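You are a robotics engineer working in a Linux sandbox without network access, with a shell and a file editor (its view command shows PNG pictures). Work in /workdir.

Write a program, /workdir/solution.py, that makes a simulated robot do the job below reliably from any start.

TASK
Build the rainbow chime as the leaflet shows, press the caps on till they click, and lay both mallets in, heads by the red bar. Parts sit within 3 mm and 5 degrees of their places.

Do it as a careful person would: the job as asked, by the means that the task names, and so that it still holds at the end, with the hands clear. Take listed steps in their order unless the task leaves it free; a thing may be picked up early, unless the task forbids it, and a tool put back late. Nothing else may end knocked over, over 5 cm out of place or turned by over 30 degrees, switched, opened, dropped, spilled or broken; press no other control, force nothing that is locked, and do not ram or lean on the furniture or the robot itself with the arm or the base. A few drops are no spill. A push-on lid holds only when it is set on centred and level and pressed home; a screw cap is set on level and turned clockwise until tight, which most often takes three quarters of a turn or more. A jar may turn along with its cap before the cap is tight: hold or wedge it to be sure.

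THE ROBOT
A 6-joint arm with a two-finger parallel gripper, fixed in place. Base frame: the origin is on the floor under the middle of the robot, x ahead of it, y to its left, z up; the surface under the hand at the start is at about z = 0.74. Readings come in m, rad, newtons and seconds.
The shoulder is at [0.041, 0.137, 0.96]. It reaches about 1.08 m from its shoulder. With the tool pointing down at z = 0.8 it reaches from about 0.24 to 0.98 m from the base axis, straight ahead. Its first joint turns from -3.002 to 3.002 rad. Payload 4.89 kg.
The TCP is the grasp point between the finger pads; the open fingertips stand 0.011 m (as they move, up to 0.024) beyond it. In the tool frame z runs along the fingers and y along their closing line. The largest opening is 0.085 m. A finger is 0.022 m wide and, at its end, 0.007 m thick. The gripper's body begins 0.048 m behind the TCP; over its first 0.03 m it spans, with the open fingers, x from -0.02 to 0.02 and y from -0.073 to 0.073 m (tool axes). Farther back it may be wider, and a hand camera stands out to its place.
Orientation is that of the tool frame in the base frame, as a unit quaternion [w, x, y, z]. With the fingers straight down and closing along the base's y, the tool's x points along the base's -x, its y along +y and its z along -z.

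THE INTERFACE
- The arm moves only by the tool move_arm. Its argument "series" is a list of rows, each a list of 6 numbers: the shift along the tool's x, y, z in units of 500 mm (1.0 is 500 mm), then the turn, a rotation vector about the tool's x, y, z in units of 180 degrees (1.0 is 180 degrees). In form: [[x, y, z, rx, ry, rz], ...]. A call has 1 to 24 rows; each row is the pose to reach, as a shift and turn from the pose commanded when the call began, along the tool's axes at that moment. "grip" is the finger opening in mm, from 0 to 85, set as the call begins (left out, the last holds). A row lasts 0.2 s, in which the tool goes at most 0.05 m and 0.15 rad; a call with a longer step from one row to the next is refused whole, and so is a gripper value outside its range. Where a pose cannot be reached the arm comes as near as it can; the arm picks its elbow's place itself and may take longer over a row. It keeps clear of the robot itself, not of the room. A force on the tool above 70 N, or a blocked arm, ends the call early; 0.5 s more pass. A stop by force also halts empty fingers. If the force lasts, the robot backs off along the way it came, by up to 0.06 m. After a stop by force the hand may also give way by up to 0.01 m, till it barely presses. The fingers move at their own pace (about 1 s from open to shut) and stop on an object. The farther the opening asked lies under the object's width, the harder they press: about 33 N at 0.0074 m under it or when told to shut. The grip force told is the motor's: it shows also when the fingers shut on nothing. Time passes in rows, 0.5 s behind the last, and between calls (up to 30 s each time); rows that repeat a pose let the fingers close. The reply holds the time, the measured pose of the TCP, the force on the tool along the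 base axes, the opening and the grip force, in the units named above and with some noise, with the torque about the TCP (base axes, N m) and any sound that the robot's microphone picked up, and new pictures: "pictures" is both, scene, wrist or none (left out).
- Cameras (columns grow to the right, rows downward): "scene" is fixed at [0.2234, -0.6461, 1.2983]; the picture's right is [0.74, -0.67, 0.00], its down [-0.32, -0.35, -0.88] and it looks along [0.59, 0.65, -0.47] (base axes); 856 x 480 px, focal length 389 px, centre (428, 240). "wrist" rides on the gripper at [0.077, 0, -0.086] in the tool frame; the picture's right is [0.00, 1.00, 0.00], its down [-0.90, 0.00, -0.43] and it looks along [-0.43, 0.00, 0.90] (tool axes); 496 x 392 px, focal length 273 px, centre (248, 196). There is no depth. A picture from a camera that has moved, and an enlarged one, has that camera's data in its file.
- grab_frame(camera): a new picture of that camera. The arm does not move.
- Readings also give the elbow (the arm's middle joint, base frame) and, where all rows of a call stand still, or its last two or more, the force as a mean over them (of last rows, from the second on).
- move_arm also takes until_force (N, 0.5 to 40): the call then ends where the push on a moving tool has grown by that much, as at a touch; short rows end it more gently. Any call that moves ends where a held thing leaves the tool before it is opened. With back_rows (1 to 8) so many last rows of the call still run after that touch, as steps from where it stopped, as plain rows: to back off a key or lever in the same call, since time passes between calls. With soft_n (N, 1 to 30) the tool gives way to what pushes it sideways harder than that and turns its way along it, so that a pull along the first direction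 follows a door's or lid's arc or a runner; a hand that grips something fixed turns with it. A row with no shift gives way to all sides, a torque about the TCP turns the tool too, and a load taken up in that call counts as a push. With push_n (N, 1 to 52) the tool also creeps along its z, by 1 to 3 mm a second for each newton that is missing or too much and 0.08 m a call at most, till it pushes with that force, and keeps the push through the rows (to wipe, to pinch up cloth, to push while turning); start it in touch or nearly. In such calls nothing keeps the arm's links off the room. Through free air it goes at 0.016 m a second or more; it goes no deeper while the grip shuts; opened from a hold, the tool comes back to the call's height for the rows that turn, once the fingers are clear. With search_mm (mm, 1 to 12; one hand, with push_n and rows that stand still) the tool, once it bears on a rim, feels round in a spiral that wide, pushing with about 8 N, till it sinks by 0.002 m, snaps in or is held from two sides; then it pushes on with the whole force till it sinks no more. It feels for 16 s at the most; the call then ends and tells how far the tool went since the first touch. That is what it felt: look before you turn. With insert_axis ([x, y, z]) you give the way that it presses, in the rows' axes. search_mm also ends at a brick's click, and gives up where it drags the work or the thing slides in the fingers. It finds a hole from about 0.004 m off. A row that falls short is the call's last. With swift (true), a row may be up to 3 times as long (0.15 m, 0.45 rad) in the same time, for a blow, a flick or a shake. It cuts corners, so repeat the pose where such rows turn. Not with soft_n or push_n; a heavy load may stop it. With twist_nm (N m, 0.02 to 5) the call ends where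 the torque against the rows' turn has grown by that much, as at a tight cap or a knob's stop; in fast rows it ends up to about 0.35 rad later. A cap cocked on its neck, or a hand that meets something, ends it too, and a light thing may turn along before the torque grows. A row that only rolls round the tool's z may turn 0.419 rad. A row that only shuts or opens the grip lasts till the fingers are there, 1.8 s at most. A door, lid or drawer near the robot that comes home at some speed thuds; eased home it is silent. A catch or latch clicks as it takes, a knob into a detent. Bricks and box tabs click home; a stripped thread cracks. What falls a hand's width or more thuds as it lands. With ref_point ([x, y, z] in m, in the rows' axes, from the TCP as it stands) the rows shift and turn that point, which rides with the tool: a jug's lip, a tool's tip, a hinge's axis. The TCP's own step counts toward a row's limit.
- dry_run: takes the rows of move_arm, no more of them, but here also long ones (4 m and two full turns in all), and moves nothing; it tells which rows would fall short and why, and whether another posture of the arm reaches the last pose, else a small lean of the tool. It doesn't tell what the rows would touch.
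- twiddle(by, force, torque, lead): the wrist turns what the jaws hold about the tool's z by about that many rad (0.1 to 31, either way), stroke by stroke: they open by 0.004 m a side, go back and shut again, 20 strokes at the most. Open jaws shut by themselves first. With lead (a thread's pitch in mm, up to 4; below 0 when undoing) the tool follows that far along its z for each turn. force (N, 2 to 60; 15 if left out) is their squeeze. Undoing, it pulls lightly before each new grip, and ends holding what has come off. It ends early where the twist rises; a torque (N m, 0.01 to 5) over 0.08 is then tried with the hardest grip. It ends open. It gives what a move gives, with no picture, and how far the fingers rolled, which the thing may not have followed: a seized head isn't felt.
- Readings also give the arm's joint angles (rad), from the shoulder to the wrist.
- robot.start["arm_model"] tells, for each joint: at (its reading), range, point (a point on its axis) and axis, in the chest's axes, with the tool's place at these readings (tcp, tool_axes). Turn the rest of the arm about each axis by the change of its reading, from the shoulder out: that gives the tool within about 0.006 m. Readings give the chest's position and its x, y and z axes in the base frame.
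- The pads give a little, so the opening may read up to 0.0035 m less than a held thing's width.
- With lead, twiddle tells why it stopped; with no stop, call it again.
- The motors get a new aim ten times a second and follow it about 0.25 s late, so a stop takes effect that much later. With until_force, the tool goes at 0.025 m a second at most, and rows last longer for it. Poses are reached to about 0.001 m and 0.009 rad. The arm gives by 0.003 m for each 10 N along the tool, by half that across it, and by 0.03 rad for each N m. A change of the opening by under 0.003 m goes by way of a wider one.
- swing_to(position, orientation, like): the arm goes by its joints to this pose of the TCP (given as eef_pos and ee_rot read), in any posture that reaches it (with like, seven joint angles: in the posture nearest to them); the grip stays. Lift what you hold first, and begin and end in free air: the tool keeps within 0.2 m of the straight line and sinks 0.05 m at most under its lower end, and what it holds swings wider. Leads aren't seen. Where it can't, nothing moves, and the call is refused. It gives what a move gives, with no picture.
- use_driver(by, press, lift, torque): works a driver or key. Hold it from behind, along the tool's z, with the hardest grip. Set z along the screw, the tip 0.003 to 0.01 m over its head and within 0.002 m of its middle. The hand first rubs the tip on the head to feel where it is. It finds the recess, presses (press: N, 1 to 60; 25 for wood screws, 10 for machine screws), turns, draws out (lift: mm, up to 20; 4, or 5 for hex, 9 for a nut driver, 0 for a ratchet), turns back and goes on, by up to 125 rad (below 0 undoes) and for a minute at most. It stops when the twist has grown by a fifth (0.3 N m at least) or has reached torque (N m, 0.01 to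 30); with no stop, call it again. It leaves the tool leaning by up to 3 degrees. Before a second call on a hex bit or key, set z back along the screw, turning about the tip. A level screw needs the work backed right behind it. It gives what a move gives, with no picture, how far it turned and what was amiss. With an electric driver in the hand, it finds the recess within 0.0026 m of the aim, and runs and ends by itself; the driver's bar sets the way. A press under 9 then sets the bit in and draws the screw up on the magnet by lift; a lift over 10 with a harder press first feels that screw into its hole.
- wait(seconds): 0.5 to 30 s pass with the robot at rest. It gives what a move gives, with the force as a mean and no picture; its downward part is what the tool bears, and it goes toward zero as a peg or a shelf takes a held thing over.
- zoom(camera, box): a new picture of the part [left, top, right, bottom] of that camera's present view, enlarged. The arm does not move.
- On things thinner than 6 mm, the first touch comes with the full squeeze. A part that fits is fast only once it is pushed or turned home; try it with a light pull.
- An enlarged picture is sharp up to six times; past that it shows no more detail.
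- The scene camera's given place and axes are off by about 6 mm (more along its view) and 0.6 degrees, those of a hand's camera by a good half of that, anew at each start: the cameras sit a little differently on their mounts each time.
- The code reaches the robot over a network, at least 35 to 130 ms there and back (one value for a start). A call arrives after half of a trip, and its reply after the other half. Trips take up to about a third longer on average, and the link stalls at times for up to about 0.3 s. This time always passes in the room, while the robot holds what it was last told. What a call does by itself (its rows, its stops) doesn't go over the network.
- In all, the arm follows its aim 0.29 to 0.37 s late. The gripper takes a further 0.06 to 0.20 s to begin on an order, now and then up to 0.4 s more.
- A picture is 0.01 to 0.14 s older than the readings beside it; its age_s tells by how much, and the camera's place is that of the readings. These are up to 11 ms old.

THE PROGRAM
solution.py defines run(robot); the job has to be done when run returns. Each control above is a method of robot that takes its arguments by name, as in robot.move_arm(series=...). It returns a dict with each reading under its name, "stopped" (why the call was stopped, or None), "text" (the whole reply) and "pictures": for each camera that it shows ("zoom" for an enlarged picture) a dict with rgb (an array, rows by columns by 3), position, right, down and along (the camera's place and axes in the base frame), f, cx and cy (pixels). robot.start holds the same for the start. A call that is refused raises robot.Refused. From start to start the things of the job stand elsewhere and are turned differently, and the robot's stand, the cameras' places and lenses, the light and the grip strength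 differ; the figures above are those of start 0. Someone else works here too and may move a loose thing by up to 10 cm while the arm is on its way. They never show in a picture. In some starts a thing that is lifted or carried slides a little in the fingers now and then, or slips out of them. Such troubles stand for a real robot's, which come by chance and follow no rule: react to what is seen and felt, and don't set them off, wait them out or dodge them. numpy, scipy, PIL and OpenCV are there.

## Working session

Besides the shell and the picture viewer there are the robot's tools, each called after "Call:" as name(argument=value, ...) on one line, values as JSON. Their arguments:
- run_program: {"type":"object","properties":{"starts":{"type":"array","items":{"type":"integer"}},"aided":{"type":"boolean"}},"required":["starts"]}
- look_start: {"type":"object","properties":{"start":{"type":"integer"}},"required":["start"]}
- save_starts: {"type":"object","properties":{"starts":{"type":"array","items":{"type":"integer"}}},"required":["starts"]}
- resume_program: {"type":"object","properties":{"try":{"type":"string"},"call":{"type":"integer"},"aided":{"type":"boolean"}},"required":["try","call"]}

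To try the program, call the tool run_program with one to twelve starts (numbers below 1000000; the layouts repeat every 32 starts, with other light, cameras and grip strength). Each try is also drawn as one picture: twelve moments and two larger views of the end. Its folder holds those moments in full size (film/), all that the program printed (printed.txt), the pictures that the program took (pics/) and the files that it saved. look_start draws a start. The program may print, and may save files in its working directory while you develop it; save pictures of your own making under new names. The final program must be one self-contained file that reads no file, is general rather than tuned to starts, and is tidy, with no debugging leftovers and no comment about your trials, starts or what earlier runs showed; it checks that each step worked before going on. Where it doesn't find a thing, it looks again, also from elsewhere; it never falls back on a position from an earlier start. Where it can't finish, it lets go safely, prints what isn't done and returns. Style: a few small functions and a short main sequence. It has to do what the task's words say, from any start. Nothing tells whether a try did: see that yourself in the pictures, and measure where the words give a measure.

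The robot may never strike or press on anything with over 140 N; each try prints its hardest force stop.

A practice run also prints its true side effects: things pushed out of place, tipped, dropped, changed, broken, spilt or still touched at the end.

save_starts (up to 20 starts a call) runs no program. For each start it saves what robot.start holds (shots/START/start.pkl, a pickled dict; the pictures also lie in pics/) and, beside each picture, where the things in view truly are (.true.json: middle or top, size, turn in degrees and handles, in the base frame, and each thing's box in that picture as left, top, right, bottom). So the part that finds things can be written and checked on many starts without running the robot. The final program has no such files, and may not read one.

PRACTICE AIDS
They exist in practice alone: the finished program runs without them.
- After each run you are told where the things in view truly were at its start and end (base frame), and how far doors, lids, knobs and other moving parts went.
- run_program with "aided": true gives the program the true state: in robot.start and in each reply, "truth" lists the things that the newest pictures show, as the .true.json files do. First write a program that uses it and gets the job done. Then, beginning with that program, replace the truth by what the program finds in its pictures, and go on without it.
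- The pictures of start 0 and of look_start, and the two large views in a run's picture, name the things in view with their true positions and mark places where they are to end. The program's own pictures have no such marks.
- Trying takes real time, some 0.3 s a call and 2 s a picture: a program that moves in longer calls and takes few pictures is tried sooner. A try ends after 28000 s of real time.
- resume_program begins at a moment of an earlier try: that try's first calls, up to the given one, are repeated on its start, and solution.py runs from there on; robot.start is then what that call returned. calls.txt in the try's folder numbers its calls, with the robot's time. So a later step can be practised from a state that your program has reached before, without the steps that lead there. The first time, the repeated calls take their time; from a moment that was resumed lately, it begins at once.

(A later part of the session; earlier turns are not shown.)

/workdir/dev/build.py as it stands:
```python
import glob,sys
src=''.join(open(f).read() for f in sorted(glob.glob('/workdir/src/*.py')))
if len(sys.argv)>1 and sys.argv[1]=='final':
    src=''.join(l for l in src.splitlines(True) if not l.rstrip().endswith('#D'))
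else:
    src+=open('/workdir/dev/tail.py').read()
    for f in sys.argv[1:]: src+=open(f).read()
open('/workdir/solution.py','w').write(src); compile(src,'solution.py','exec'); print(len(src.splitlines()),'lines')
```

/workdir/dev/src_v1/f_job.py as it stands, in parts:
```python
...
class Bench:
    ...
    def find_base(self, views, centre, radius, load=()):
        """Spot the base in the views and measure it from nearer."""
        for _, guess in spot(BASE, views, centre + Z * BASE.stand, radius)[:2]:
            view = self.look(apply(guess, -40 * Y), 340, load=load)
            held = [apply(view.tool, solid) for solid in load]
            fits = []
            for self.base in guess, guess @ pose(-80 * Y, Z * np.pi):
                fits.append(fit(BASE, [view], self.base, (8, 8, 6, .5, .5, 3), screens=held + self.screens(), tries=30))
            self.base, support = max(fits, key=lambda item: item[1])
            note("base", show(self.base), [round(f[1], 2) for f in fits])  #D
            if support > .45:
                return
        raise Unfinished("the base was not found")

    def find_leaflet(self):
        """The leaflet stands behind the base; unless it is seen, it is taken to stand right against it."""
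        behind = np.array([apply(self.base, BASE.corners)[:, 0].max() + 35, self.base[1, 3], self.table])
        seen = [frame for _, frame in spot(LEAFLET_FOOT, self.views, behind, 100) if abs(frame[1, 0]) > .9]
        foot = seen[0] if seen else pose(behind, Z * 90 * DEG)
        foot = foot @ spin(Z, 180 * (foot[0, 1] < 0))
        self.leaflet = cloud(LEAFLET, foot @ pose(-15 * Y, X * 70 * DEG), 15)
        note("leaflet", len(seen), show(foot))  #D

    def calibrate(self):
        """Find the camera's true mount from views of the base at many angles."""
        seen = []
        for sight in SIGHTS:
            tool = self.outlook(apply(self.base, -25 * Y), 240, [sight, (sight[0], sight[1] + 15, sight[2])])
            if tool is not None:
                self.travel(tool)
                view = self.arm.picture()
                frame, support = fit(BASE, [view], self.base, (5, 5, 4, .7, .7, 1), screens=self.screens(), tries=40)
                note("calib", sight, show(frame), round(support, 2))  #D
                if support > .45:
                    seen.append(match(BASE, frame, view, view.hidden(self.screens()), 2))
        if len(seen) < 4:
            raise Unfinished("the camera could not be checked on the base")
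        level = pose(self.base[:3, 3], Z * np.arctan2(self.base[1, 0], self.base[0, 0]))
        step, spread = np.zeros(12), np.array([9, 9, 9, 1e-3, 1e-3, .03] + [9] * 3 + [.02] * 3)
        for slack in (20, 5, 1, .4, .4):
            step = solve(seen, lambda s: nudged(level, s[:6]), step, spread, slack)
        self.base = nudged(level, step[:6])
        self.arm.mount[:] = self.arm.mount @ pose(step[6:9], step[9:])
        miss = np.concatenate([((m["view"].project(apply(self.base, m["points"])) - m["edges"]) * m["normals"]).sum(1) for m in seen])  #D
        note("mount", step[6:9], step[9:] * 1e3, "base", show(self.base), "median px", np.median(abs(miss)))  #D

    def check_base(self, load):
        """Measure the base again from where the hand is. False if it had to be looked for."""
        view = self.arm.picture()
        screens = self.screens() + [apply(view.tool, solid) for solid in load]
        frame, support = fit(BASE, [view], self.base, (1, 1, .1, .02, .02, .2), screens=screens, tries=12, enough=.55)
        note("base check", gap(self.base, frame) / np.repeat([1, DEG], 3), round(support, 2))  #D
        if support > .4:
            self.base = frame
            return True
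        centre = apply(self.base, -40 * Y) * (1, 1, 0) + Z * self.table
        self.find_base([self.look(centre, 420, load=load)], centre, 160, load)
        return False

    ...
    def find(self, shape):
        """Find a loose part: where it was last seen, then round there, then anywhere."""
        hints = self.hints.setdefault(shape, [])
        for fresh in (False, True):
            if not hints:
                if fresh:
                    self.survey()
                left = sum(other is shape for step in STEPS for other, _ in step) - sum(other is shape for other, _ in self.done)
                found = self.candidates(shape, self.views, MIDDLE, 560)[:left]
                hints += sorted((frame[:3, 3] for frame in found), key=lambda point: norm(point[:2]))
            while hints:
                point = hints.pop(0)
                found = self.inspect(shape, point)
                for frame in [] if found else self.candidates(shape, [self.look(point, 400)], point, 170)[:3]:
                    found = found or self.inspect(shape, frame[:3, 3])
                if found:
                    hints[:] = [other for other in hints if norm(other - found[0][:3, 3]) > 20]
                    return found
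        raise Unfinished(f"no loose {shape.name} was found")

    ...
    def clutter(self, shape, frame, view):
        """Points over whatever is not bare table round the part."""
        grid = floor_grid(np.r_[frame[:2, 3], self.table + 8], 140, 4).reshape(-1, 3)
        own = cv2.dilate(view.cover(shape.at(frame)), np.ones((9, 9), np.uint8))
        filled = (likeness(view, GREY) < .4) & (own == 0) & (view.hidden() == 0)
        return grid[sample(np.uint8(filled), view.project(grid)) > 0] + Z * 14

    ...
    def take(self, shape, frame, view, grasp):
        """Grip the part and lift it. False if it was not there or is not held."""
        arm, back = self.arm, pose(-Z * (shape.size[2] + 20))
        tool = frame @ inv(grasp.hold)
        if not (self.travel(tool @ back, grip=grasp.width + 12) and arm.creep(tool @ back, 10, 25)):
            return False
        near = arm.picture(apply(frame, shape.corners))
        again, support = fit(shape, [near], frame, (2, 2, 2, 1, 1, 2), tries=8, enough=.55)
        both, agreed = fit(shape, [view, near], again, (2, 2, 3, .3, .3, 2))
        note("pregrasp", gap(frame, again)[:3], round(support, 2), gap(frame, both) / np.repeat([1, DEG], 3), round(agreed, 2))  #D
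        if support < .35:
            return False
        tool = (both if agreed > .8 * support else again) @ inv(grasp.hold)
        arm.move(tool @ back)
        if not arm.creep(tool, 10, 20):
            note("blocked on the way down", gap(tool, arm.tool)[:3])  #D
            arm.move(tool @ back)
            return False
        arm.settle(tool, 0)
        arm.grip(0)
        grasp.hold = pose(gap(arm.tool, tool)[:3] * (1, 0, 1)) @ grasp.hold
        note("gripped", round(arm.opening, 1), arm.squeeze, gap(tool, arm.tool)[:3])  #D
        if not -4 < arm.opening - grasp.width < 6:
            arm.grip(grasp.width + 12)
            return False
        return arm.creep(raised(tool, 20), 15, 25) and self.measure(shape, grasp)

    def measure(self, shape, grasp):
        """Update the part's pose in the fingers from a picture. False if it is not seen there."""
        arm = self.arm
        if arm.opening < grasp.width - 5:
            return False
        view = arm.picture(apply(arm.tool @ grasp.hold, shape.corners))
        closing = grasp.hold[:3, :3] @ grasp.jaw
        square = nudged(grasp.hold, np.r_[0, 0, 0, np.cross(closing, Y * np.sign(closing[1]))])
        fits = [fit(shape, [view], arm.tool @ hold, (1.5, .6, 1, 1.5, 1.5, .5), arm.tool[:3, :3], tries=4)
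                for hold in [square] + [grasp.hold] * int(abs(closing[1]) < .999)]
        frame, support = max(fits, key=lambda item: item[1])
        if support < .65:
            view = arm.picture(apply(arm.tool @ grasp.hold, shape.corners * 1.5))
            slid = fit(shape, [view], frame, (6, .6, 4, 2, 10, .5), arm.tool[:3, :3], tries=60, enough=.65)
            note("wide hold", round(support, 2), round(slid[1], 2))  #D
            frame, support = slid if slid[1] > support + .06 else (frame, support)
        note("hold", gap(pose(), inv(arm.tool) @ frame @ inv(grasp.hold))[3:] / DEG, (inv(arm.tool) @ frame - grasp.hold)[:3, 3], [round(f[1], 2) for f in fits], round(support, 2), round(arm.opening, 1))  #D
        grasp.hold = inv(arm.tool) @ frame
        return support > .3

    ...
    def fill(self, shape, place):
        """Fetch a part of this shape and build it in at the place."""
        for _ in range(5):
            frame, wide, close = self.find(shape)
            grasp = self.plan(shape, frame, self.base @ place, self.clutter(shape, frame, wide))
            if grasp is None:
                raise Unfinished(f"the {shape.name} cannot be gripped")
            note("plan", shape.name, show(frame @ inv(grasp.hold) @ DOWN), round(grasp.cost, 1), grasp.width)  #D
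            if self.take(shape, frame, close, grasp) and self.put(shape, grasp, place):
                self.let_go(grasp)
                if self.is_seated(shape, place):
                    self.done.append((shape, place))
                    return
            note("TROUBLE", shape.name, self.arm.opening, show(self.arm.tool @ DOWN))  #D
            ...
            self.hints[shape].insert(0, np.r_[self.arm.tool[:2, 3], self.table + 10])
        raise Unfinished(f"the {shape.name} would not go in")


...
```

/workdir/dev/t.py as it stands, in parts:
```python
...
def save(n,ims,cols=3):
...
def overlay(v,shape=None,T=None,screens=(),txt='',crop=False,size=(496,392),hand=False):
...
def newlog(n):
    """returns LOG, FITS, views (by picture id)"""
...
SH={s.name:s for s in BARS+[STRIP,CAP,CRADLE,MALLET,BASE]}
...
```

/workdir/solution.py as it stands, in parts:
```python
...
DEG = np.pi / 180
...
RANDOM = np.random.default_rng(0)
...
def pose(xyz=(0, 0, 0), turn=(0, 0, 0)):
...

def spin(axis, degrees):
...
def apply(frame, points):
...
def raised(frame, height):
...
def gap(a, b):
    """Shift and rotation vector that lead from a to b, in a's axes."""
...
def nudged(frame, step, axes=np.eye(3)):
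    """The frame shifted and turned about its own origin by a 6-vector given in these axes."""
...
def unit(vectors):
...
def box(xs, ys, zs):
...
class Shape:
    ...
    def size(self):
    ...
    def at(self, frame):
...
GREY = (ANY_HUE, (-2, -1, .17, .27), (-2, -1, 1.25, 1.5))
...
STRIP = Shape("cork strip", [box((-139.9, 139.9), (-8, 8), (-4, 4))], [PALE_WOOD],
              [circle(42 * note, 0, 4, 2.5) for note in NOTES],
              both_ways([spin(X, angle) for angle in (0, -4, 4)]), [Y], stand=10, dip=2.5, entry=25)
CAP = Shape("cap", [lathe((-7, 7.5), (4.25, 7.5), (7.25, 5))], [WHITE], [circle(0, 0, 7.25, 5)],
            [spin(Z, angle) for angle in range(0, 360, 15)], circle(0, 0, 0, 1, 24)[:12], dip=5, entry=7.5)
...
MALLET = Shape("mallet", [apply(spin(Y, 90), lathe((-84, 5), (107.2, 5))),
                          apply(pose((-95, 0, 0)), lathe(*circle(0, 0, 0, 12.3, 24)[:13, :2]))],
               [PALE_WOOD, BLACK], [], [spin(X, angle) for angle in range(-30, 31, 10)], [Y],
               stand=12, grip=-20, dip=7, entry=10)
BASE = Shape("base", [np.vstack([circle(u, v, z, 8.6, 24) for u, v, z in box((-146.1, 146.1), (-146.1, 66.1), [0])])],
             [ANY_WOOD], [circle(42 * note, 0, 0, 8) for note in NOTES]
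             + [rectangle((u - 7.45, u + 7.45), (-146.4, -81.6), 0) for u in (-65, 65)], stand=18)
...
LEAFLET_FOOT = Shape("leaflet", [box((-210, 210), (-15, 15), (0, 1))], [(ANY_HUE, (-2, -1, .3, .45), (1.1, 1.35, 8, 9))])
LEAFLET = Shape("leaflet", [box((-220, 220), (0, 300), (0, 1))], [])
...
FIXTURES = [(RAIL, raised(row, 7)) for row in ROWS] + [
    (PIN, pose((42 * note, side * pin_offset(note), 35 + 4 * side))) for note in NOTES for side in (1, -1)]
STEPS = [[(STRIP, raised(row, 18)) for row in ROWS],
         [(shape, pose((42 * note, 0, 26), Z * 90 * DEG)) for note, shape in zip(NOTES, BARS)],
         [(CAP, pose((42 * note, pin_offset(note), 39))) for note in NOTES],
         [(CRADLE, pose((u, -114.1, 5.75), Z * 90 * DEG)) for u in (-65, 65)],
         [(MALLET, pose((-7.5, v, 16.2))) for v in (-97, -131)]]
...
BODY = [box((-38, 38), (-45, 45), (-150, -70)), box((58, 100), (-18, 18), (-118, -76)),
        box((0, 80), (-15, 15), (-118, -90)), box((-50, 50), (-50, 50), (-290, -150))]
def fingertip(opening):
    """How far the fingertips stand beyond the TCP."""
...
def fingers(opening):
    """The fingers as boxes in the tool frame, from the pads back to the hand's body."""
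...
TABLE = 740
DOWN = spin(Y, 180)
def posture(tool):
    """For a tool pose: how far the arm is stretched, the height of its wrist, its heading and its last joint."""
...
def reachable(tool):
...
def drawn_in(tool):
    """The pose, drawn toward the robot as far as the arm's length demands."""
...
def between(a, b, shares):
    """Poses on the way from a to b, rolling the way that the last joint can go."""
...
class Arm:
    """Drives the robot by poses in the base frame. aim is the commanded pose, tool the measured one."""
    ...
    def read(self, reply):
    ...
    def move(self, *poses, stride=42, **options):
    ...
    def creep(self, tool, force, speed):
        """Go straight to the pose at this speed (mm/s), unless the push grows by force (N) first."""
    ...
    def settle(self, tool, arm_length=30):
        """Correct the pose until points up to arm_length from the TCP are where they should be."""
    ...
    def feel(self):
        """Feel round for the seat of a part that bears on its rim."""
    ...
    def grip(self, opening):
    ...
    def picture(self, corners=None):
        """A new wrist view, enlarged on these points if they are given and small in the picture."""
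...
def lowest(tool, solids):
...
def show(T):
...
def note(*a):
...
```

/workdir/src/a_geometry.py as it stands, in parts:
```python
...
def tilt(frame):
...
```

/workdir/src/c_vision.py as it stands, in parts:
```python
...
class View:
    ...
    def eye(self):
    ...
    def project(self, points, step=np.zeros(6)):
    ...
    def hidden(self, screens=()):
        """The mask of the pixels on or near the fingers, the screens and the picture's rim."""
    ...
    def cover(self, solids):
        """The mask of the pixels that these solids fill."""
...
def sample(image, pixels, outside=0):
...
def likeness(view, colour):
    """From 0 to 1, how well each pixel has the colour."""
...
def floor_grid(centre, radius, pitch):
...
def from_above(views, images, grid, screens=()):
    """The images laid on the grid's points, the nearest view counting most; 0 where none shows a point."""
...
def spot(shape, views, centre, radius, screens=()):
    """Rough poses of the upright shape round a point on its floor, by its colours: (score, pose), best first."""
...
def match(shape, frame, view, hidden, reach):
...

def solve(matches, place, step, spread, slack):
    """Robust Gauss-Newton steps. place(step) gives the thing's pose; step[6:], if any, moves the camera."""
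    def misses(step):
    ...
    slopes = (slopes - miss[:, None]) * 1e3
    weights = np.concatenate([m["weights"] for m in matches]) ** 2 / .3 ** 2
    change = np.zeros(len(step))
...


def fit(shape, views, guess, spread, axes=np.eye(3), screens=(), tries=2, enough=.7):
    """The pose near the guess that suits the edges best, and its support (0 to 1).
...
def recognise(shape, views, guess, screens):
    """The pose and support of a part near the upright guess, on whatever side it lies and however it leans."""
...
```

```bash
cd /workdir && cat > src/e_plan.py <<'E'


# ---------------------------------------------------------------- choosing grasps

def either_way(*sizes):
    return [0] + [sign * size for size in sizes for sign in (1, -1)]


LEANS = either_way(6, 12, 18, 24, 30, 35, 40, 45, 55)
ROLLS = either_way(4, 8, 12, 16, 20, 25)
STANCES = [DOWN @ spin(X, roll) @ spin(Y, lean) for lean in LEANS for roll in either_way(20, 35)]
PLAY = 11               # how much wider than a part the fingers open to take it
BACK = pose(-Z * 35)    # from the grip back to where the hand looks at the part


def cloud(shape, frame, pitch=5):
    """Points spread over the shape's upper faces."""
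    def steps(values):
        return np.linspace(values.min(), values.max(), int(np.ptp(values) / pitch) + 2)
    return apply(frame, np.vstack([box(steps(s[:, 0]), steps(s[:, 1]), [s[:, 2].max()]) for s in shape.solids]))


def clearances(tool, solids, points):
    """How far the box round each of these solids of the tool frame keeps from the points."""
    local = apply(inv(tool), points[norm(points - tool[:3, 3], axis=1) < 330]).T.copy()
    for solid in solids:
        yield np.maximum(solid.min(0)[:, None] - local, local - solid.max(0)[:, None]).max(0).min(initial=99)


@dataclass
class Grasp:
    shape: Shape
    hold: np.ndarray    # the part's pose in the tool frame
    jaw: np.ndarray     # the closing line in the part's frame
    width: float
    cost: float

    @property
    def load(self):
        return self.shape.at(self.hold)

    def hand(self, play):
        return fingers(self.width)[:1] + fingers(self.width + play) + BODY


def grasps(shape, frame, chance):
    """All the ways to hold the part as it lies, the plainest first; chance shuffles the order somewhat."""
    ways = []
    for jaw in np.vstack([shape.jaws, -np.array(shape.jaws)]):
        closing, level = frame[:3, :3] @ jaw, np.eye(4)
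        if abs(closing[2]) > .55:
            continue
        along = unit(np.cross(Z, closing))
        level[:3, :3] = np.c_[along, closing, np.cross(along, closing)]
        width = np.ptp((shape.solids[0] if shape is MALLET else shape.corners) @ jaw)
        clumsy = 6 * (width > 40) + abs(jaw[2]) * (2 + 25 * norm(jaw[:2])) + chance * RANDOM.random()
        for lean, roll, less, shift in itertools.product(LEANS, [0] if shape is CAP else ROLLS, (0, 1, 2.5, 4, 6), either_way(.5, 1)):
            cost = (lean / 18) ** 2 + (roll / (15 if shape is MALLET else 7)) ** 2 + less ** 2 / 8 + 7 * abs(shift)
            ways.append((cost + clumsy + chance * RANDOM.random(), jaw, level, width, lean, roll, less, shift))
    for cost, jaw, level, width, lean, roll, less, shift in sorted(ways, key=lambda way: way[0]):
        slope, is_long = np.sin(lean * DEG), shape.size[0] * (1 - abs(jaw[0])) > 40
        across = np.clip(np.clip(-16 * slope, -8, 8) + 8 * shift * (not is_long), -8, 8)
        depth = shape.dip - less - 11 * abs(slope) - across * slope
        if depth - abs(np.sin(roll * DEG)) * width / 2 > -1:
            middle = apply(frame, X * (shape.grip + is_long * shift * shape.size[0] / 4))
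            pinch = np.array([across + depth * slope, 0, fingertip(width) - depth * np.cos(lean * DEG)])
            tool = pose(middle) @ level @ spin(X, roll) @ spin(Y, lean) @ pose(-pinch)
            yield Grasp(shape, inv(tool) @ frame, jaw, width, cost)


def awkwardness(tool):
    stretch, _, _, roll = posture(tool)
    return (roll / 2) ** 2 + 8 * (1 + tool[2, 2]) + max(stretch - 795, 0) / 10


def stance(grasp):
    """The tool pose that best sets the held part down upright, or at least on its side, at the origin: (cost, pose)."""
    ups = np.array([tool[2, :3] for tool in STANCES]).T
    part, hand = [(np.vstack(solids) @ ups).min(0) for solids in (grasp.load, grasp.hand(2 * PLAY))]
    floor = np.minimum(part, hand - 1)
    balance = np.arctan2(*grasp.shape.size[1:]) / DEG
    tilts = np.arccos(np.clip(grasp.hold[:3, 2] @ ups, -1, 1)) / DEG
    costs = np.interp(tilts, (balance - 30, balance - 14, balance, 110, 135), (0, 6, 40, 42, 80))
    costs += (part - floor) ** 2 / 2 + 16 * (1 + ups[2]) + 10 * ups[1] ** 2
    tool = STANCES[costs.argmin()]
    return costs.min(), pose(np.r_[-(tool @ grasp.hold)[:2, 3], -floor[costs.argmin()]]) @ tool
E
cat > src/f_bench.py <<'E'


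# ---------------------------------------------------------------- the bench: what is where

SURVEY = [(520, -32, 0), (520, 0, 0), (520, 32, 0), (700, 26, 0), (700, 0, 0), (700, -26, 0),
          (800, -28, 20), (800, -12, 20), (800, 18, 20)]    # the hand's distance, heading and outward lean
SIGHTS = [(0, 0, 0), (0, 22, 0), (-55, 10, -14), (-100, 0, 12), (-40, -8, 14),
          (40, -8, -14), (100, 0, -12), (55, 10, 14)]       # the hand's yaw, lean and sideways lean
MIDDLE = np.array([780, 0, TABLE])
FLOORS = (0, 18, 32, 48)                                    # heights of table, base, rails and bars


class Unfinished(Exception):
    pass


class Bench:
    """Knows the base, the leaflet and the parts built in so far, and takes the hand round them."""

    def __init__(self, arm):
        self.arm, self.grasp, self.base, self.leaflet = arm, None, None, np.zeros((0, 3))
        self.views, self.leads, self.done = [], {}, []

    @property
    def table(self):
        return TABLE if self.base is None else self.base[2, 3] - BASE.stand

    @property
    def centre(self):
        """The point of the table under the middle of the base."""
        return apply(self.base, -40 * Y - BASE.stand * Z)

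    @property
    def load(self):
        return self.grasp.load if self.arm.holding else []

    def screens(self, height):
        """The solids of the chime and of the held part that reach above this height."""
        solids = [solid for place in FIXTURES + self.done for solid in place.shape.at(self.base @ place.frame)]
        solids += [apply(self.arm.tool, solid) for solid in self.load]
        return [solid for solid in solids if solid[:, 2].max() > height + 3]

    def obstacles(self):
        return np.vstack([self.leaflet] + [cloud(place.shape, self.base @ place.frame) for place in FIXTURES + self.done])

    def is_free(self, tool, hand, obstacles, margin=.5):
        return (reachable(tool) and lowest(tool, hand) > self.table + .5 + margin
                and all(room > margin for room in clearances(tool, hand, obstacles)))

    def travel(self, tool, opening=85):
        """Go to above the pose, over the things on the table and round the leaflet. An empty hand opens."""
        arm, hand = self.arm, fingers(self.arm.opening) + BODY + self.load
        ends = [drawn_in(raised(end, max(self.table + 78 - lowest(end, hand), 0))) for end in (arm.aim, tool)]
        room = min([30] + [min(clearances(end, hand, self.leaflet)) - 3 for end in ends])
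        shares = np.linspace(0, 1, 9)
        for bulge in range(0, 300, 30):
            way = [drawn_in(pose(-X * bulge * min(1, 4 * share, 4 - 4 * share)) @ step)
                   for share, step in zip(shares, between(*ends, shares))]
            if min(min(clearances(step, hand, self.leaflet)) for step in way) > room:
                break
        if ends[0][2, 3] > arm.aim[2, 3] + 5 and not arm.move(ends[0]):
            return False
        return arm.move(*(way if bulge else ends)[1:], **({} if arm.holding else {"grip": float(opening)}))

    def outlook(self, point, distance, sights):
        """Go to the first of the sights that shows the point from this far, in reach and clear of the leaflet."""
        for yaw, lean, side in sights:
            tool = spin(Z, np.arctan2(point[1], point[0]) / DEG + yaw) @ DOWN @ spin(Y, -lean) @ spin(X, side)
            tool[:3, 3] = point - tool[:3, :3] @ (np.array([77, 0, -86]) + distance * np.array([-.24, 0, .97]))
            if reachable(tool) and min(clearances(tool, fingers(85) + BODY + self.load, self.leaflet)) > 25:
                return self.travel(tool)

    def look(self, point, distance, sides=(0,)):
        self.outlook(point, distance, itertools.product((0, 25, -25, 60, -60), (0, 10, 20, 30, 40), sides))
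        return self.arm.picture()

    def survey(self):
        self.views = []
        for distance, heading, lean in SURVEY:
            self.travel(spin(Z, heading) @ pose((distance, 0, 1060)) @ DOWN @ spin(Y, -lean))
            self.views.append(self.arm.picture())


# ---------------------------------------------------------------- finding the base and the leaflet

def fit_base(bench, view, spread, tries):
    return fit(BASE, [view], bench.base, spread, screens=bench.screens(bench.base[2, 3]), tries=tries, enough=.6)


def find_base(bench, views, centre, radius):
    """Spot the base in the views and measure it from nearer. Once known, it keeps its height and rough heading."""
    known, floor = bench.base, np.r_[centre[:2], bench.table + BASE.stand]
    spread = (8, 8, 6, .5, .5, 3) if known is None else (8, 8, .1, .02, .02, 3)
    for _, guess in spot(BASE, views, floor, radius)[:3]:
        view, fits = bench.look(apply(guess, -40 * Y), 340), []
        for frame in guess, guess @ pose(-80 * Y, Z * np.pi):
            if known is None or frame[:3, 0] @ known[:3, 0] > 0:
                bench.base = frame
                fits.append(fit_base(bench, view, spread, 40))
        frame, support = max(fits, key=lambda item: item[1])
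        note("base", show(frame), [round(f[1], 2) for f in fits])  #D
        bench.base = frame if support > .45 else known
        if support > .45:
            return True
    return False


def follow_base(bench):
    """Measure the base anew from above, and look for it if it was moved."""
    frame, support = fit_base(bench, bench.look(bench.centre, 340), (1.5, 1.5, .1, .02, .02, .4), 12)
    note("overview", gap(bench.base, frame) / np.repeat([1, DEG], 3), round(support, 2))  #D
    if support > .55:
        bench.base = frame
    elif not find_base(bench, [bench.look(bench.centre, 420)], bench.centre, 160):
        bench.survey()
        if not find_base(bench, bench.views, MIDDLE, 350):
            raise Unfinished("the base is lost from sight")


def find_leaflet(bench):
    """The leaflet stands behind the base; unless it is seen, it is taken to stand right against it."""
    behind = np.array([apply(bench.base, BASE.corners)[:, 0].max() + 35, bench.base[1, 3], bench.table])
    seen = [frame for _, frame in spot(LEAFLET_FOOT, bench.views, behind, 100) if abs(frame[1, 0]) > .9]
    foot = seen[0] if seen else pose(behind, Z * 90 * DEG)
    foot = foot @ spin(Z, 180 * (foot[0, 1] < 0))
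    bench.leaflet = cloud(LEAFLET, foot @ pose(-15 * Y, X * 70 * DEG), 15)
    note("leaflet", len(seen), show(foot))  #D


def calibrate(bench):
    """Find the camera's true mount from views of the base at many angles. False if they do not agree."""
    seen = []
    for yaw, lean, side in SIGHTS:
        if bench.outlook(apply(bench.base, -25 * Y), 240, [(yaw, lean, side), (yaw, lean + 15, side)]):
            view = bench.arm.picture()
            frame, support = fit_base(bench, view, (5, 5, 4, .7, .7, 1), 40)
            note("calib", yaw, show(frame), round(support, 2))  #D
            if support > .45:
                seen.append(match(BASE, frame, view, view.hidden(bench.screens(frame[2, 3])), 2))
    if len(seen) < 5:
        return False
    level = pose(bench.base[:3, 3], Z * np.arctan2(bench.base[1, 0], bench.base[0, 0]))
    step, spread = np.zeros(12), np.array([9, 9, 9, 1e-3, 1e-3, .03] + [9] * 3 + [.02] * 3)
    for slack in (20, 5, 1, .4, .4):
        step = solve(seen, lambda s: nudged(level, s[:6]), step, spread, slack)
    miss = np.median(abs(misses(seen, nudged(level, step[:6]), step[6:])))
    note("mount", step[6:9], step[9:] * 1e3, "base", show(nudged(level, step[:6])), "median px", round(miss, 3))  #D
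    if miss < .3:
        bench.base = nudged(level, step[:6])
        bench.arm.mount[:] = bench.arm.mount @ pose(step[6:9], step[9:])
    return miss < .3


def get_bearings(bench):
    for _ in range(4):
        bench.base = None
        bench.survey()
        if find_base(bench, bench.views, MIDDLE, 350):
            find_leaflet(bench)
            if calibrate(bench):
                return find_leaflet(bench)
    raise Unfinished("the base was not found")


# ---------------------------------------------------------------- finding a loose part

def candidates(bench, shape, views, centre, radius, floors=()):
    """Rough poses, best first, of the parts of this shape that are neither built in nor noted for later."""
    built = [bench.base @ place.frame for place in bench.done if place.shape is shape]
    screens = [solid for frame in built for solid in shape.at(frame)]
    found = [item for floor in {shape.stand, *floors}
             for item in spot(shape, views, np.r_[centre[:2], bench.table + floor], radius, screens)]
    found = [(score, frame) for score, frame in sorted(found, key=lambda item: -item[0])
             if all(norm((frame[:3, 3] - lead)[:2]) > 15 for lead in bench.leads[shape])]
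    note("spot", shape.name, [(round(s, 2), *f[:3, 3].round()) for s, f in found[:8]])  #D
    return [frame for _, frame in found]


def inspect(bench, shape, point):
    """Look at the point from two sides. Gives the pose of the loose part there, a wide view and near ones, or None."""
    wides, nears = [], []
    for sides in (0,), (22, -22):
        wides.append(bench.look(point, max(220, 1.2 * shape.size[0]), sides))
        guesses = candidates(bench, shape, wides, point, 40, FLOORS if nears else ())
        guesses.sort(key=lambda frame: norm((frame[:3, 3] - point)[:2]) > 25)
        if not guesses:
            return None
        point = guesses[0][:3, 3]
        nears.append(bench.arm.picture(apply(guesses[0], shape.corners * 1.15)))
    fits = []
    for guess in guesses[:4]:
        fits.append(recognise(shape, nears, guess, bench.screens(guess[2, 3] + shape.size[2] / 2)))
        note("inspect", shape.name, show(fits[-1][0]), round(fits[-1][1], 2))  #D
        if fits[-1][1] > .6:
            break
    frame, support = max(fits, key=lambda item: item[1])
    if support > .42 and not any(is_at(shape, frame, bench.base @ place.frame, 6) for place in bench.done):
        return frame, wides[0], nears


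def leads(bench, shape, first):
    """Points where a loose part may lie: the given ones, those of the last survey, the base, those of new surveys."""
    yield from first
    noted = bench.leads[shape]
    left = sum(place.shape is shape and place not in bench.done for step in STEPS for place in step)
    for spare in (0, 2, 6):
        if spare:
            yield bench.centre
            bench.survey()
        if not noted:
            found = [frame[:3, 3] for frame in candidates(bench, shape, bench.views, MIDDLE, 560)[:left + spare]]
            noted += found if spare else sorted(found, key=norm)
        while noted:
            yield noted.pop(0)


def find(bench, shape, first):
    """Find a loose part of this shape at one of the leads or round it."""
    noted = bench.leads.setdefault(shape, [])
    for point in leads(bench, shape, first):
        found = inspect(bench, shape, point)
        for frame in [] if found else candidates(bench, shape, [bench.look(point, 400)], point, 170)[:3]:
            found = found or inspect(bench, shape, frame[:3, 3])
        if found:
            noted[:] = [lead for lead in noted if norm((lead - found[0][:3, 3])[:2]) > 20]
            return found
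    raise Unfinished(f"no loose {shape.name} was found")


def is_at(shape, frame, goal, tolerance):
    """Whether the part is within so many mm, and twice as many degrees, of the goal."""
    gaps = [gap(goal @ turn, frame) * (1, 1, 1, 1, 1, shape is not CAP) for turn in shape.turns]
    return any(norm(miss[:3]) < tolerance and norm(miss[3:]) < 2 * tolerance * DEG for miss in gaps)


def is_seated(bench, place):
    """Whether the part is seen at its place, from where the hand is or else from nearer."""
    shape, goal = place.shape, bench.base @ place.frame
    for nearer in (False, True):
        if nearer:
            bench.look(goal[:3, 3], max(220, shape.size[0]))
        view = bench.arm.picture(apply(goal, shape.corners))
        frame, support = fit(shape, [view], goal, (1.5, 1.5, .5, 1, 1, 1), tries=10, enough=.55)
        note("seated", gap(goal, frame) / np.repeat([1, DEG], 3), round(support, 2), shape.name)  #D
        if support > .36 and is_at(shape, frame, goal, 2.5):
            return True
    return False
E
rm src/f_job.py; cat > src/g_job.py <<'E'


# ---------------------------------------------------------------- planning how to handle a part

def clutter(bench, shape, frame, view):
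    """Points over whatever is not bare table round the part."""
    grid = floor_grid(np.r_[frame[:2, 3], bench.table + 8], 140, 4).reshape(-1, 3)
    own = cv2.dilate(view.cover(shape.at(frame)), np.ones((9, 9), np.uint8))
    filled = (likeness(view, GREY) < .4) & (own == 0) & (view.hidden() == 0)
    return grid[sample(np.uint8(filled), view.project(grid)) > 0] + Z * 14


def seat(bench, grasp, place, obstacles):
    """The handiest turn in which the hand can set the part at its place: (cost, turn), or None."""
    options = []
    for turn in grasp.shape.turns:
        tool = bench.base @ place.frame @ turn @ inv(grasp.hold)
        if reachable(raised(tool, grasp.shape.entry + 8)):
            options.append((awkwardness(tool) + (grasp.shape is STRIP) * 20 * abs(turn[2, 1]), tool, turn))
    for cost, tool, turn in sorted(options, key=lambda option: option[0]):
        if bench.is_free(tool, grasp.hand(7), obstacles):
            return cost, turn


def plan(bench, shape, frame, view, place, chance):
    """The best grasp that works where the part lies and at its place or, without a place, on the table; or None."""
    obstacles, around = bench.obstacles(), clutter(bench, shape, frame, view)
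    best, least = None, 3 * chance + (50 if place else 150)
    for grasp in grasps(shape, frame, chance):
        if grasp.cost > least:
            break
        tool, hand = frame @ inv(grasp.hold), grasp.hand(PLAY)
        cost = grasp.cost + awkwardness(tool) + (0 if place else stance(grasp)[0])
        if cost < least and reachable(raised(tool, 20)) and bench.is_free(tool, hand, obstacles):
            cost += np.clip(8 - min(clearances(tool, hand, around)), 0, 12) ** 2 / 15
            if place and cost < least:
                cost += (seat(bench, grasp, place, obstacles) or [np.inf])[0]
            if cost < least:
                best, least = grasp, cost
    note("plan", shape.name, bool(place), *([show(frame @ inv(best.hold) @ DOWN), best.jaw, round(best.cost, 1), round(least, 1)] if best else []))  #D
    return best


def parking(bench, grasp):
    """The tool pose that sets the held part down on the roomiest bare spot beside the base."""
    grid = floor_grid(bench.centre, 480, 8)
    bare = from_above(bench.views, [likeness(view, GREY) for view in bench.views], grid, bench.screens(0)) > .5
    filled = np.vstack([grid[~bare] + Z * 5, grid[~bare] + Z * 25, bench.obstacles()])
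    room = np.minimum(8 * cv2.distanceTransform(np.uint8(bare), cv2.DIST_L2, 3), 70)
    merit = room - abs(norm(grid[..., :2], axis=-1) - 650) / 6 - norm(grid - bench.centre, axis=-1) / 12
    merit[(abs(grid - bench.centre) > (200, 420, 1)).any(-1)] = -np.inf
    spots = grid[::4, ::4].reshape(-1, 3)[np.argsort(-merit[::4, ::4].ravel())[:12]]
    upright, solids = stance(grasp)[1], grasp.hand(2 * PLAY) + grasp.load
    return max((pose(point) @ spin(Z, yaw) @ upright for point in spots for yaw in range(0, 360, 20)),
               key=lambda tool: min(25, *clearances(tool, solids, filled)) - awkwardness(tool) + 99 * reachable(tool))


# ---------------------------------------------------------------- handling a part

def take(bench, grasp, frame, views):
    """Grip the part and lift it. False if it was not there or is not held."""
    arm, shape, tool = bench.arm, grasp.shape, frame @ inv(grasp.hold)
    if not (bench.travel(tool @ BACK, grasp.width + PLAY) and arm.creep(tool @ BACK, 10, 25)):
        return False
    near, screens = arm.picture(apply(frame, shape.corners)), bench.screens(frame[2, 3] + shape.size[2] / 2)
    again, support = fit(shape, [near], frame, (2, 2, 2, 1, 1, 2), screens=screens, tries=10, enough=.55)
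    both, agreed = fit(shape, views + [near], again, (2, 2, 3, .3, .3, 2), screens=screens)
    note("pregrasp", gap(frame, again)[:3], round(support, 2), gap(frame, both) / np.repeat([1, DEG], 3), round(agreed, 2))  #D
    tool = (both if agreed > .8 * support else again) @ inv(grasp.hold)
    tool = raised(tool, max(bench.table + .7 - lowest(tool, grasp.hand(PLAY)), 0))
    if support < .33 or min(clearances(tool, grasp.hand(PLAY), bench.obstacles())) < -1.5:
        return False
    arm.move(tool @ BACK)
    arm.settle(tool @ BACK, 0)
    if arm.creep(tool, 10, 20):
        arm.settle(tool, 0)
    elif gap(arm.tool, tool)[2] < 3.5:
        arm.move(arm.tool @ pose(-Z), stride=2)
    else:
        note("blocked on the way down", gap(tool, arm.tool)[:3])  #D
        arm.move(tool @ BACK)
        return False
    arm.grip(0)
    bench.grasp, grasp.hold = grasp, pose(gap(arm.tool, tool)[:3] * (1, 0, 1)) @ grasp.hold
    note("gripped", round(arm.opening, 1), arm.squeeze, gap(tool, arm.tool)[:3], arm.force)  #D
    tool = arm.aim
    if arm.holding and arm.opening < grasp.width + 6 and arm.creep(raised(tool, max(20, shape.entry + 5)), 12, 25):
        return True
    if arm.holding:
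        arm.move(tool, stride=5)
    let_go(arm, grasp.width + PLAY, arm.aim @ BACK)
    return False


def measure(arm, grasp):
    """Update the part's pose in the fingers from a picture. False if it is not seen there."""
    shape, axes = grasp.shape, arm.tool[:3, :3]
    if not arm.holding:
        return False
    view = arm.picture(apply(arm.tool @ grasp.hold, shape.corners))
    closing = grasp.hold[:3, :3] @ grasp.jaw
    square = nudged(grasp.hold, np.r_[0, 0, 0, np.cross(closing, Y * np.sign(closing[1]))])
    fits = [fit(shape, [view], arm.tool @ hold, (1.5, .6, 1, 1.5, 1.5, .5), axes, tries=5)
            for hold in [square] + [grasp.hold] * int(abs(closing[1]) < .999)]
    frame, support = max(fits, key=lambda item: item[1])
    if support < .65:
        view = arm.picture(apply(arm.tool @ grasp.hold, shape.corners * 1.5))
        slid = fit(shape, [view], frame, (6, .6, 4, 2, 10, .5), axes, tries=60, enough=.65)
        note("wide hold", round(support, 2), round(slid[1], 2))  #D
        frame, support = slid if slid[1] > support + .06 else (frame, support)
    note("hold", gap(pose(), inv(arm.tool) @ frame @ inv(grasp.hold))[3:] / DEG, (inv(arm.tool) @ frame - grasp.hold)[:3, 3], [round(f[1], 2) for f in fits], round(support, 2), round(arm.opening, 1))  #D
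    if support > .3:
        grasp.hold = inv(arm.tool) @ frame
    return support > .3


def insert(arm, shape, tool):
    """Lower the held part from over its seat. True if it went all the way down and, if it is a cap, clicked."""
    def short():
        return arm.tool[2, 3] - tool[2, 3]

    arm.move(raised(tool, shape.entry + 2), stride=1.5)
    arm.settle(raised(tool, shape.entry + 2), shape.size[0] / 2)
    note("entry", gap(raised(tool, shape.entry + 2), arm.tool) / np.repeat([1, DEG], 3))  #D
    arm.heard = ""
    arm.creep(raised(tool, -4), 6, 5)
    note("sunk", arm.tool[:3, 3] - tool[:3, 3], arm.force, arm.heard)  #D
    if short() > 4.5:
        arm.feel()
        note("felt", arm.tool[:3, 3] - tool[:3, 3], arm.force, arm.heard)  #D
    if shape is not CAP:
        return arm.holding and short() < (4 if shape is MALLET else 2.5)
    for force in (14, 24):
        if short() < 4.5 and "snap" not in arm.heard:
            arm.creep(raised(tool, -force * .7), force, 4)
            note("pressed", arm.tool[:3, 3] - tool[:3, 3], arm.force, arm.heard)  #D
    return "snap" in arm.heard


def put(bench, grasp, place):
    """Carry the held part to its place, seat it and let go. False if that failed."""
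    arm, entry, checked = bench.arm, grasp.shape.entry, False

    def tool(height=0):
        return raised(bench.base @ place.frame @ found[1] @ inv(grasp.hold), height)

    for _ in range(4):
        found = seat(bench, grasp, place, bench.obstacles())
        if not (found and arm.holding and bench.travel(tool(entry + 12))):
            return False
        frame, support = fit_base(bench, arm.picture(), (1, 1, .1, .02, .02, .2), 12)
        note("base check", gap(bench.base, frame) / np.repeat([1, DEG], 3), round(support, 2))  #D
        if support > .4 and norm((frame - bench.base) @ place.frame[:, 3]) < 1.5:
            bench.base = frame
        elif support < .4 or not checked:
            follow_base(bench)
            checked = True
            continue
        if not (arm.creep(tool(entry + 9), 8, 25) and measure(arm, grasp)):
            return False
        if bench.is_free(tool(), grasp.hand(7), bench.obstacles(), -1.5):
            if insert(arm, grasp.shape, tool()):
                let_go(arm, grasp.width + 7, raised(arm.aim, 35))
                return True
            arm.move(raised(arm.aim, entry + 8), stride=5)
            follow_base(bench)
            checked = True
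    return False


def let_go(arm, opening, away):
    arm.grip(min(opening, 85))
    arm.move(away, stride=12)


def park(bench, grasp):
    """Set the held part down on the table, as upright as the hand can, to take it anew."""
    arm, tool = bench.arm, parking(bench, grasp)
    note("park", show(tool @ DOWN), "part", show(tool @ grasp.hold), round(tilt(tool @ grasp.hold)))  #D
    if bench.travel(tool) and arm.creep(raised(tool, 8), 4, 25):
        arm.creep(tool, 3, 8)
    note("parked", arm.tool[:3, 3] - tool[:3, 3], arm.force)  #D
    let_go(arm, arm.opening + 2 * PLAY, arm.aim @ BACK)


# ---------------------------------------------------------------- the job

def fill(bench, place, first):
    """Fetch a part, looking first at the given points, and build it in; one that lies badly is set upright first."""
    arm, shape = bench.arm, place.shape
    for attempt in range(10):
        frame, wide, nears = find(bench, shape, first)
        direct = tilt(frame) < 35 and plan(bench, shape, frame, wide, place, attempt)
        grasp = direct or plan(bench, shape, frame, wide, None, attempt)
        if not grasp:
            first = [frame[:3, 3]]
            continue
        if take(bench, grasp, frame, nears) and direct and measure(arm, grasp) and put(bench, grasp, place):
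            return bench.done.append(place)
        note("TROUBLE", shape.name, arm.opening, show(arm.tool @ DOWN))  #D
        if arm.holding:
            park(bench, grasp)
        first = [np.r_[(arm.tool @ inv(BACK))[:2, 3], bench.table + 10], bench.centre]
    raise Unfinished(f"the {shape.name} would not go in")


def build(bench, step):
    """Fill the places of one step of the leaflet, then check them all and redo those that are amiss."""
    if bench.done:
        bench.survey()
    for redo in (False, True, True):
        for place in step:
            if place not in bench.done:
                fill(bench, place, [apply(bench.base, place.frame[:3, 3])] * redo)
        follow_base(bench)
        amiss = [place for place in step if not is_seated(bench, place)]
        bench.done = [place for place in bench.done if place not in amiss]
        if not amiss:
            return
    raise Unfinished(f"the {amiss[0].shape.name} does not stay in its place")


def run(robot):
    bench = Bench(Arm(robot))
    try:
        get_bearings(bench)
        for step in STEPS:
            build(bench, step)
    except (Unfinished, robot.Refused) as reason:
        if bench.arm.holding:
            park(bench, bench.grasp)
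        left = [place.shape.name for step in STEPS for place in step if place not in bench.done]
        print(f"Stopped: {reason}. Not built in: {', '.join(left)}.")
    bench.travel(bench.arm.aim)
E
python - <<'E'
def sub(f,a,b,n=1):
    s=open(f).read(); assert s.count(a)>=1,(f,a); open(f,'w').write(s.replace(a,b,n))
f='/workdir/src/c_vision.py'
s=open(f).read()
a=s.index('def solve('); b=s.index('    weights = np.concatenate([m["weights"]')
s=s[:a]+'''def misses(matches, frame, camera):
    """How far the shape's outline in this pose lies from the matched edges, in pixels."""
    return np.concatenate([((m["view"].project(apply(frame, m["points"]), camera) - m["edges"]) * m["normals"]).sum(1)
                           for m in matches])


def solve(matches, place, step, spread, slack):
    """A robust Gauss-Newton step. place(step) gives the thing's pose; step[6:], if any, moves the camera."""
    probes = step + np.vstack([np.zeros(len(step)), np.diag(spread * 1e-3)])
    miss, *near = [misses(matches, place(probe), probe[6:] if len(step) > 6 else np.zeros(6)) for probe in probes]
    slopes = (np.array(near) - miss).T * 1e3
'''+s[b:]
open(f,'w').write(s)
E
python dev/build.py; python -m pyflakes solution.py 2>/dev/null | head
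```

```text
1179 lines
```

```bash
cd /workdir && python - <<'E'
def sub(f,a,b,n=1):
    s=open(f).read(); assert s.count(a)>=1,(f,a); open(f,'w').write(s.replace(a,b,n))
sub('/workdir/src/g_job.py','''    if bench.travel(tool) and arm.creep(raised(tool, 8), 4, 25):
        arm.creep(tool, 3, 8)
''','''    bench.travel(tool)
    if arm.creep(raised(tool, 8), 6, 25):
        arm.creep(raised(tool, -2), 3, 8)
''')
E
cd dev && cat > v2.py <<'E'
import t
from t import *
t.VERB=1
class A: holding=False; tool=np.eye(4)
ims=[]
for run,w,c,sv in (('009_start10',155,156,range(146,155)),('009_start11',171,172,None)):
    L,F,V=newlog(run)
    b=Bench(A()); b.base=[f for f in F if f['shape']=='base'][-1]['out'][0]
    b.done=STEPS[0]+STEPS[1]+STEPS[2][:6]; b.leads[CAP]=[]
    b.views=[V(i) for i in range(1,10)]; find_leaflet(b)
    old=[f for f in F if f['views'][-1]==c][0]['guess']
    g=candidates(b,CAP,[V(w)],old[:3,3],40)[0]
    t0=time.time(); fr,s=recognise(CAP,[V(c)],g,b.screens(g[2,3]+7)); print(show(fr),tilt(fr),s,time.time()-t0)
    ims.append(overlay(V(c),CAP,fr,crop=True))
    t0=time.time(); gr=plan(b,CAP,fr,V(w),None,0); print(time.time()-t0, gr.hold[:3,3], fingertip(gr.width), stance(gr)[0])
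    t0=time.time(); T=parking(b,gr); print(show(T@DOWN),show(T@gr.hold),tilt(T@gr.hold),lowest(T,gr.load)-b.table,lowest(T,gr.hand(22))-b.table,time.time()-t0,b.centre)
    # normal plans
    for f in [f for f in F if f['by']=='inspect' and f['out'][1]>.5][::3]:
        sh=SH[f['shape']]; k=[i for i,st in enumerate(STEPS) if any(p.shape is sh for p in st)][0]
        b.done=sum(STEPS[:k],[]); t0=time.time()
        gr=plan(b,sh,f['out'][0],V(f['views'][0]-1),[p for p in STEPS[k] if p.shape is sh][0],0); print('   ',round(time.time()-t0,2),gr.hold[:3,3])
save('m',ims)
E
python v2.py
```

```text
leaflet 3 [984.28 119.67 739.47   0.     0.   -94.29]
spot cap [(np.float32(0.56), np.float64(864.0), np.float64(-340.0), np.float64(746.0))]
[ 863.55 -339.89  748.6    -6.15   87.15 -167.39] 87.16570495656842 0.7004973438817549 1.064528465270996
plan cap False [ 853.08 -343.55  767.83    0.43  -45.     18.44] [-0. -1. -0.] 6.4 11.3
1.604123592376709 [ 5.75  0.   21.44] 23.690826758770974 2.404843646854668
[599.24 -82.73 766.61   0.    24.   -20.  ] [586.11 -77.95 749.36   0.    18.17 160.  ] 18.165664535995116 0.8983165081139077 1.0205385908332119 0.37159204483032227 [778.11 -13.95 739.49]
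plan cork strip True [ 662.1  -214.35  774.88   -1.42    0.      1.87] [0. 1. 0.] 3.6 4.3
    0.62 [-34.97   0.    21.22]
plan orange bar True [632.6  288.33 768.66  -1.12   0.    81.83] [0. 1. 0.] 0.3 1.7
    0.16 [ 0.    0.   16.75]
plan teal bar True [581.85 295.8  768.42  -5.23   0.    81.84] [0. 1. 0.] 0.0 0.4
    0.08 [-0.   -0.   16.75]
plan cap True [ 709.69 -311.98  764.37   -0.07    0.    -30.87] [0.5  0.87 0.  ] 0.0 0.0
    0.1 [ 0.    0.   17.39]
plan cap True [ 792.52 -392.5   764.44   -0.03   -0.    -31.76] [0.5  0.87 0.  ] 0.0 0.0
    0.09 [-0.   -0.   17.39]
plan cap True [ 879.57 -321.02  764.56   -0.16   -0.     43.02] [-0.71  0.71  0.  ] 0.0 0.5
    0.16 [-0.    0.   17.39]
leaflet 5 [1043.13   46.83  739.51    0.      0.    -85.71]
spot cap [(np.float32(0.58), np.float64(768.0), np.float64(-56.0), np.float64(747.0))]
[767.81 -56.03 746.35   7.08  86.19 -52.31] 86.2145013887024 0.7263892721421533 0.9130532741546631
plan cap False [773.26 -65.58 767.16   0.51  24.   -59.16] [0. 1. 0.] 8.9 17.4
4.3480188846588135 [ 1.58  0.   23.49] 23.690826758770974 4.965881438378758
[ 661.48 -238.1   766.09    0.    -45.    180.  ] [ 645.99 -238.1   748.37    0.     17.21  180.  ] 17.21437388068854 -0.04988655350200588 2.054662177635123 0.59824538230896 [837.99 113.9  739.46]
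plan cork strip True [ 811.72 -116.99  774.93    0.13    0.      0.04] [0. 1. 0.] 0.1 0.7
    0.22 [ 0.    0.   21.17]
plan orange bar True [704.72 439.75 768.02  -1.47   0.    81.56] [0. 1. 0.] 0.3 1.3
    0.19 [ 0.   -0.   16.75]
plan green bar True [754.09 432.56 770.01  -0.06   0.    81.47] [0. 1. 0.] 0.0 0.5
    0.13 [ 0.    0.   16.75]
plan purple bar True [803.7  425.48 769.63   0.21   0.    81.4 ] [0. 1. 0.] 0.0 0.3
    0.11 [ 0.    0.   16.75]
plan cap True [ 829.56 -214.33  764.35    0.18   -0.    -46.71] [0.71 0.71 0.  ] 0.0 0.0
    0.13 [-0.    0.   17.39]
plan cap True [ 868.17 -306.17  765.02    0.03    0.    -32.64] [0.5  0.87 0.  ] 0.1 0.1
    0.13 [ 0.    0.   18.39]
```

View /workdir/tmp/m.png

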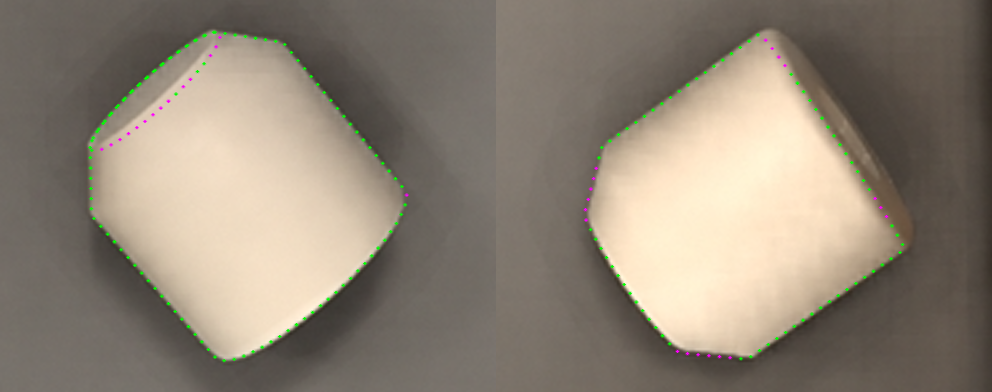

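```bash
cd /workdir && cat > dev/odd.py <<'E'
import sys,re,glob,numpy as np
def nums(s): return [float(x) for x in re.findall(r'-?\d+\.?\d*(?:e-?\d+)?',s)]
W=int(sys.argv[2]) if len(sys.argv)>2 else 125
for d in sorted(glob.glob(f'/workdir/runs/{sys.argv[1]}*/notes.txt')):
    print('==',d.split('/')[-2]); part=''; low=0
    for l in open(d):
        w=l.split(); 
        if len(w)<4 or not w[1].startswith('c'): print(l[:150].rstrip()); continue
        k=w[3]; n=nums(' '.join(w[4:])); odd=k in('TROUBLE','STOP','HEARD','felt','CRASH','blocked','!','park','DROP','end','FAILED')
        if k=='STOP' and 'it sank' in l: odd=False
        if k=='plan': part=w[4]; odd='False' in l or len(n)<3 or n[-1]>14
        if k=='base' and w[4]!='check': odd=float(w[0])>50
        if k=='base' and w[4]=='check': odd=max(map(abs,n[:2]))>1.2 or n[6]<.5
        if k=='overview': odd=max(map(abs,n[:2]))>1 or n[6]<.6
        if k=='hold': odd=max(map(abs,n[3:6]))>2.5 or abs(n[1])>4 or abs(n[2])>2 or n[-2]<.5
        if k=='pregrasp': odd=max(map(abs,n[:2]))>2 or n[3]<.5
        if k=='seated': odd=max(map(abs,n[:3]))>1.8 or n[6]<.45
        if k=='inspect':
            odd=.36<n[-1]<.55; low+=n[-1]<=.36
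        if k=='pressed': odd='snap' not in l
        if k=='end': l=l.strip()+f' low inspects {low}'
        if odd: print(part[:6].ljust(6),re.sub(r' +',' ',l.strip())[:W])
E
python dev/build.py
```

```text
1180 lines
```

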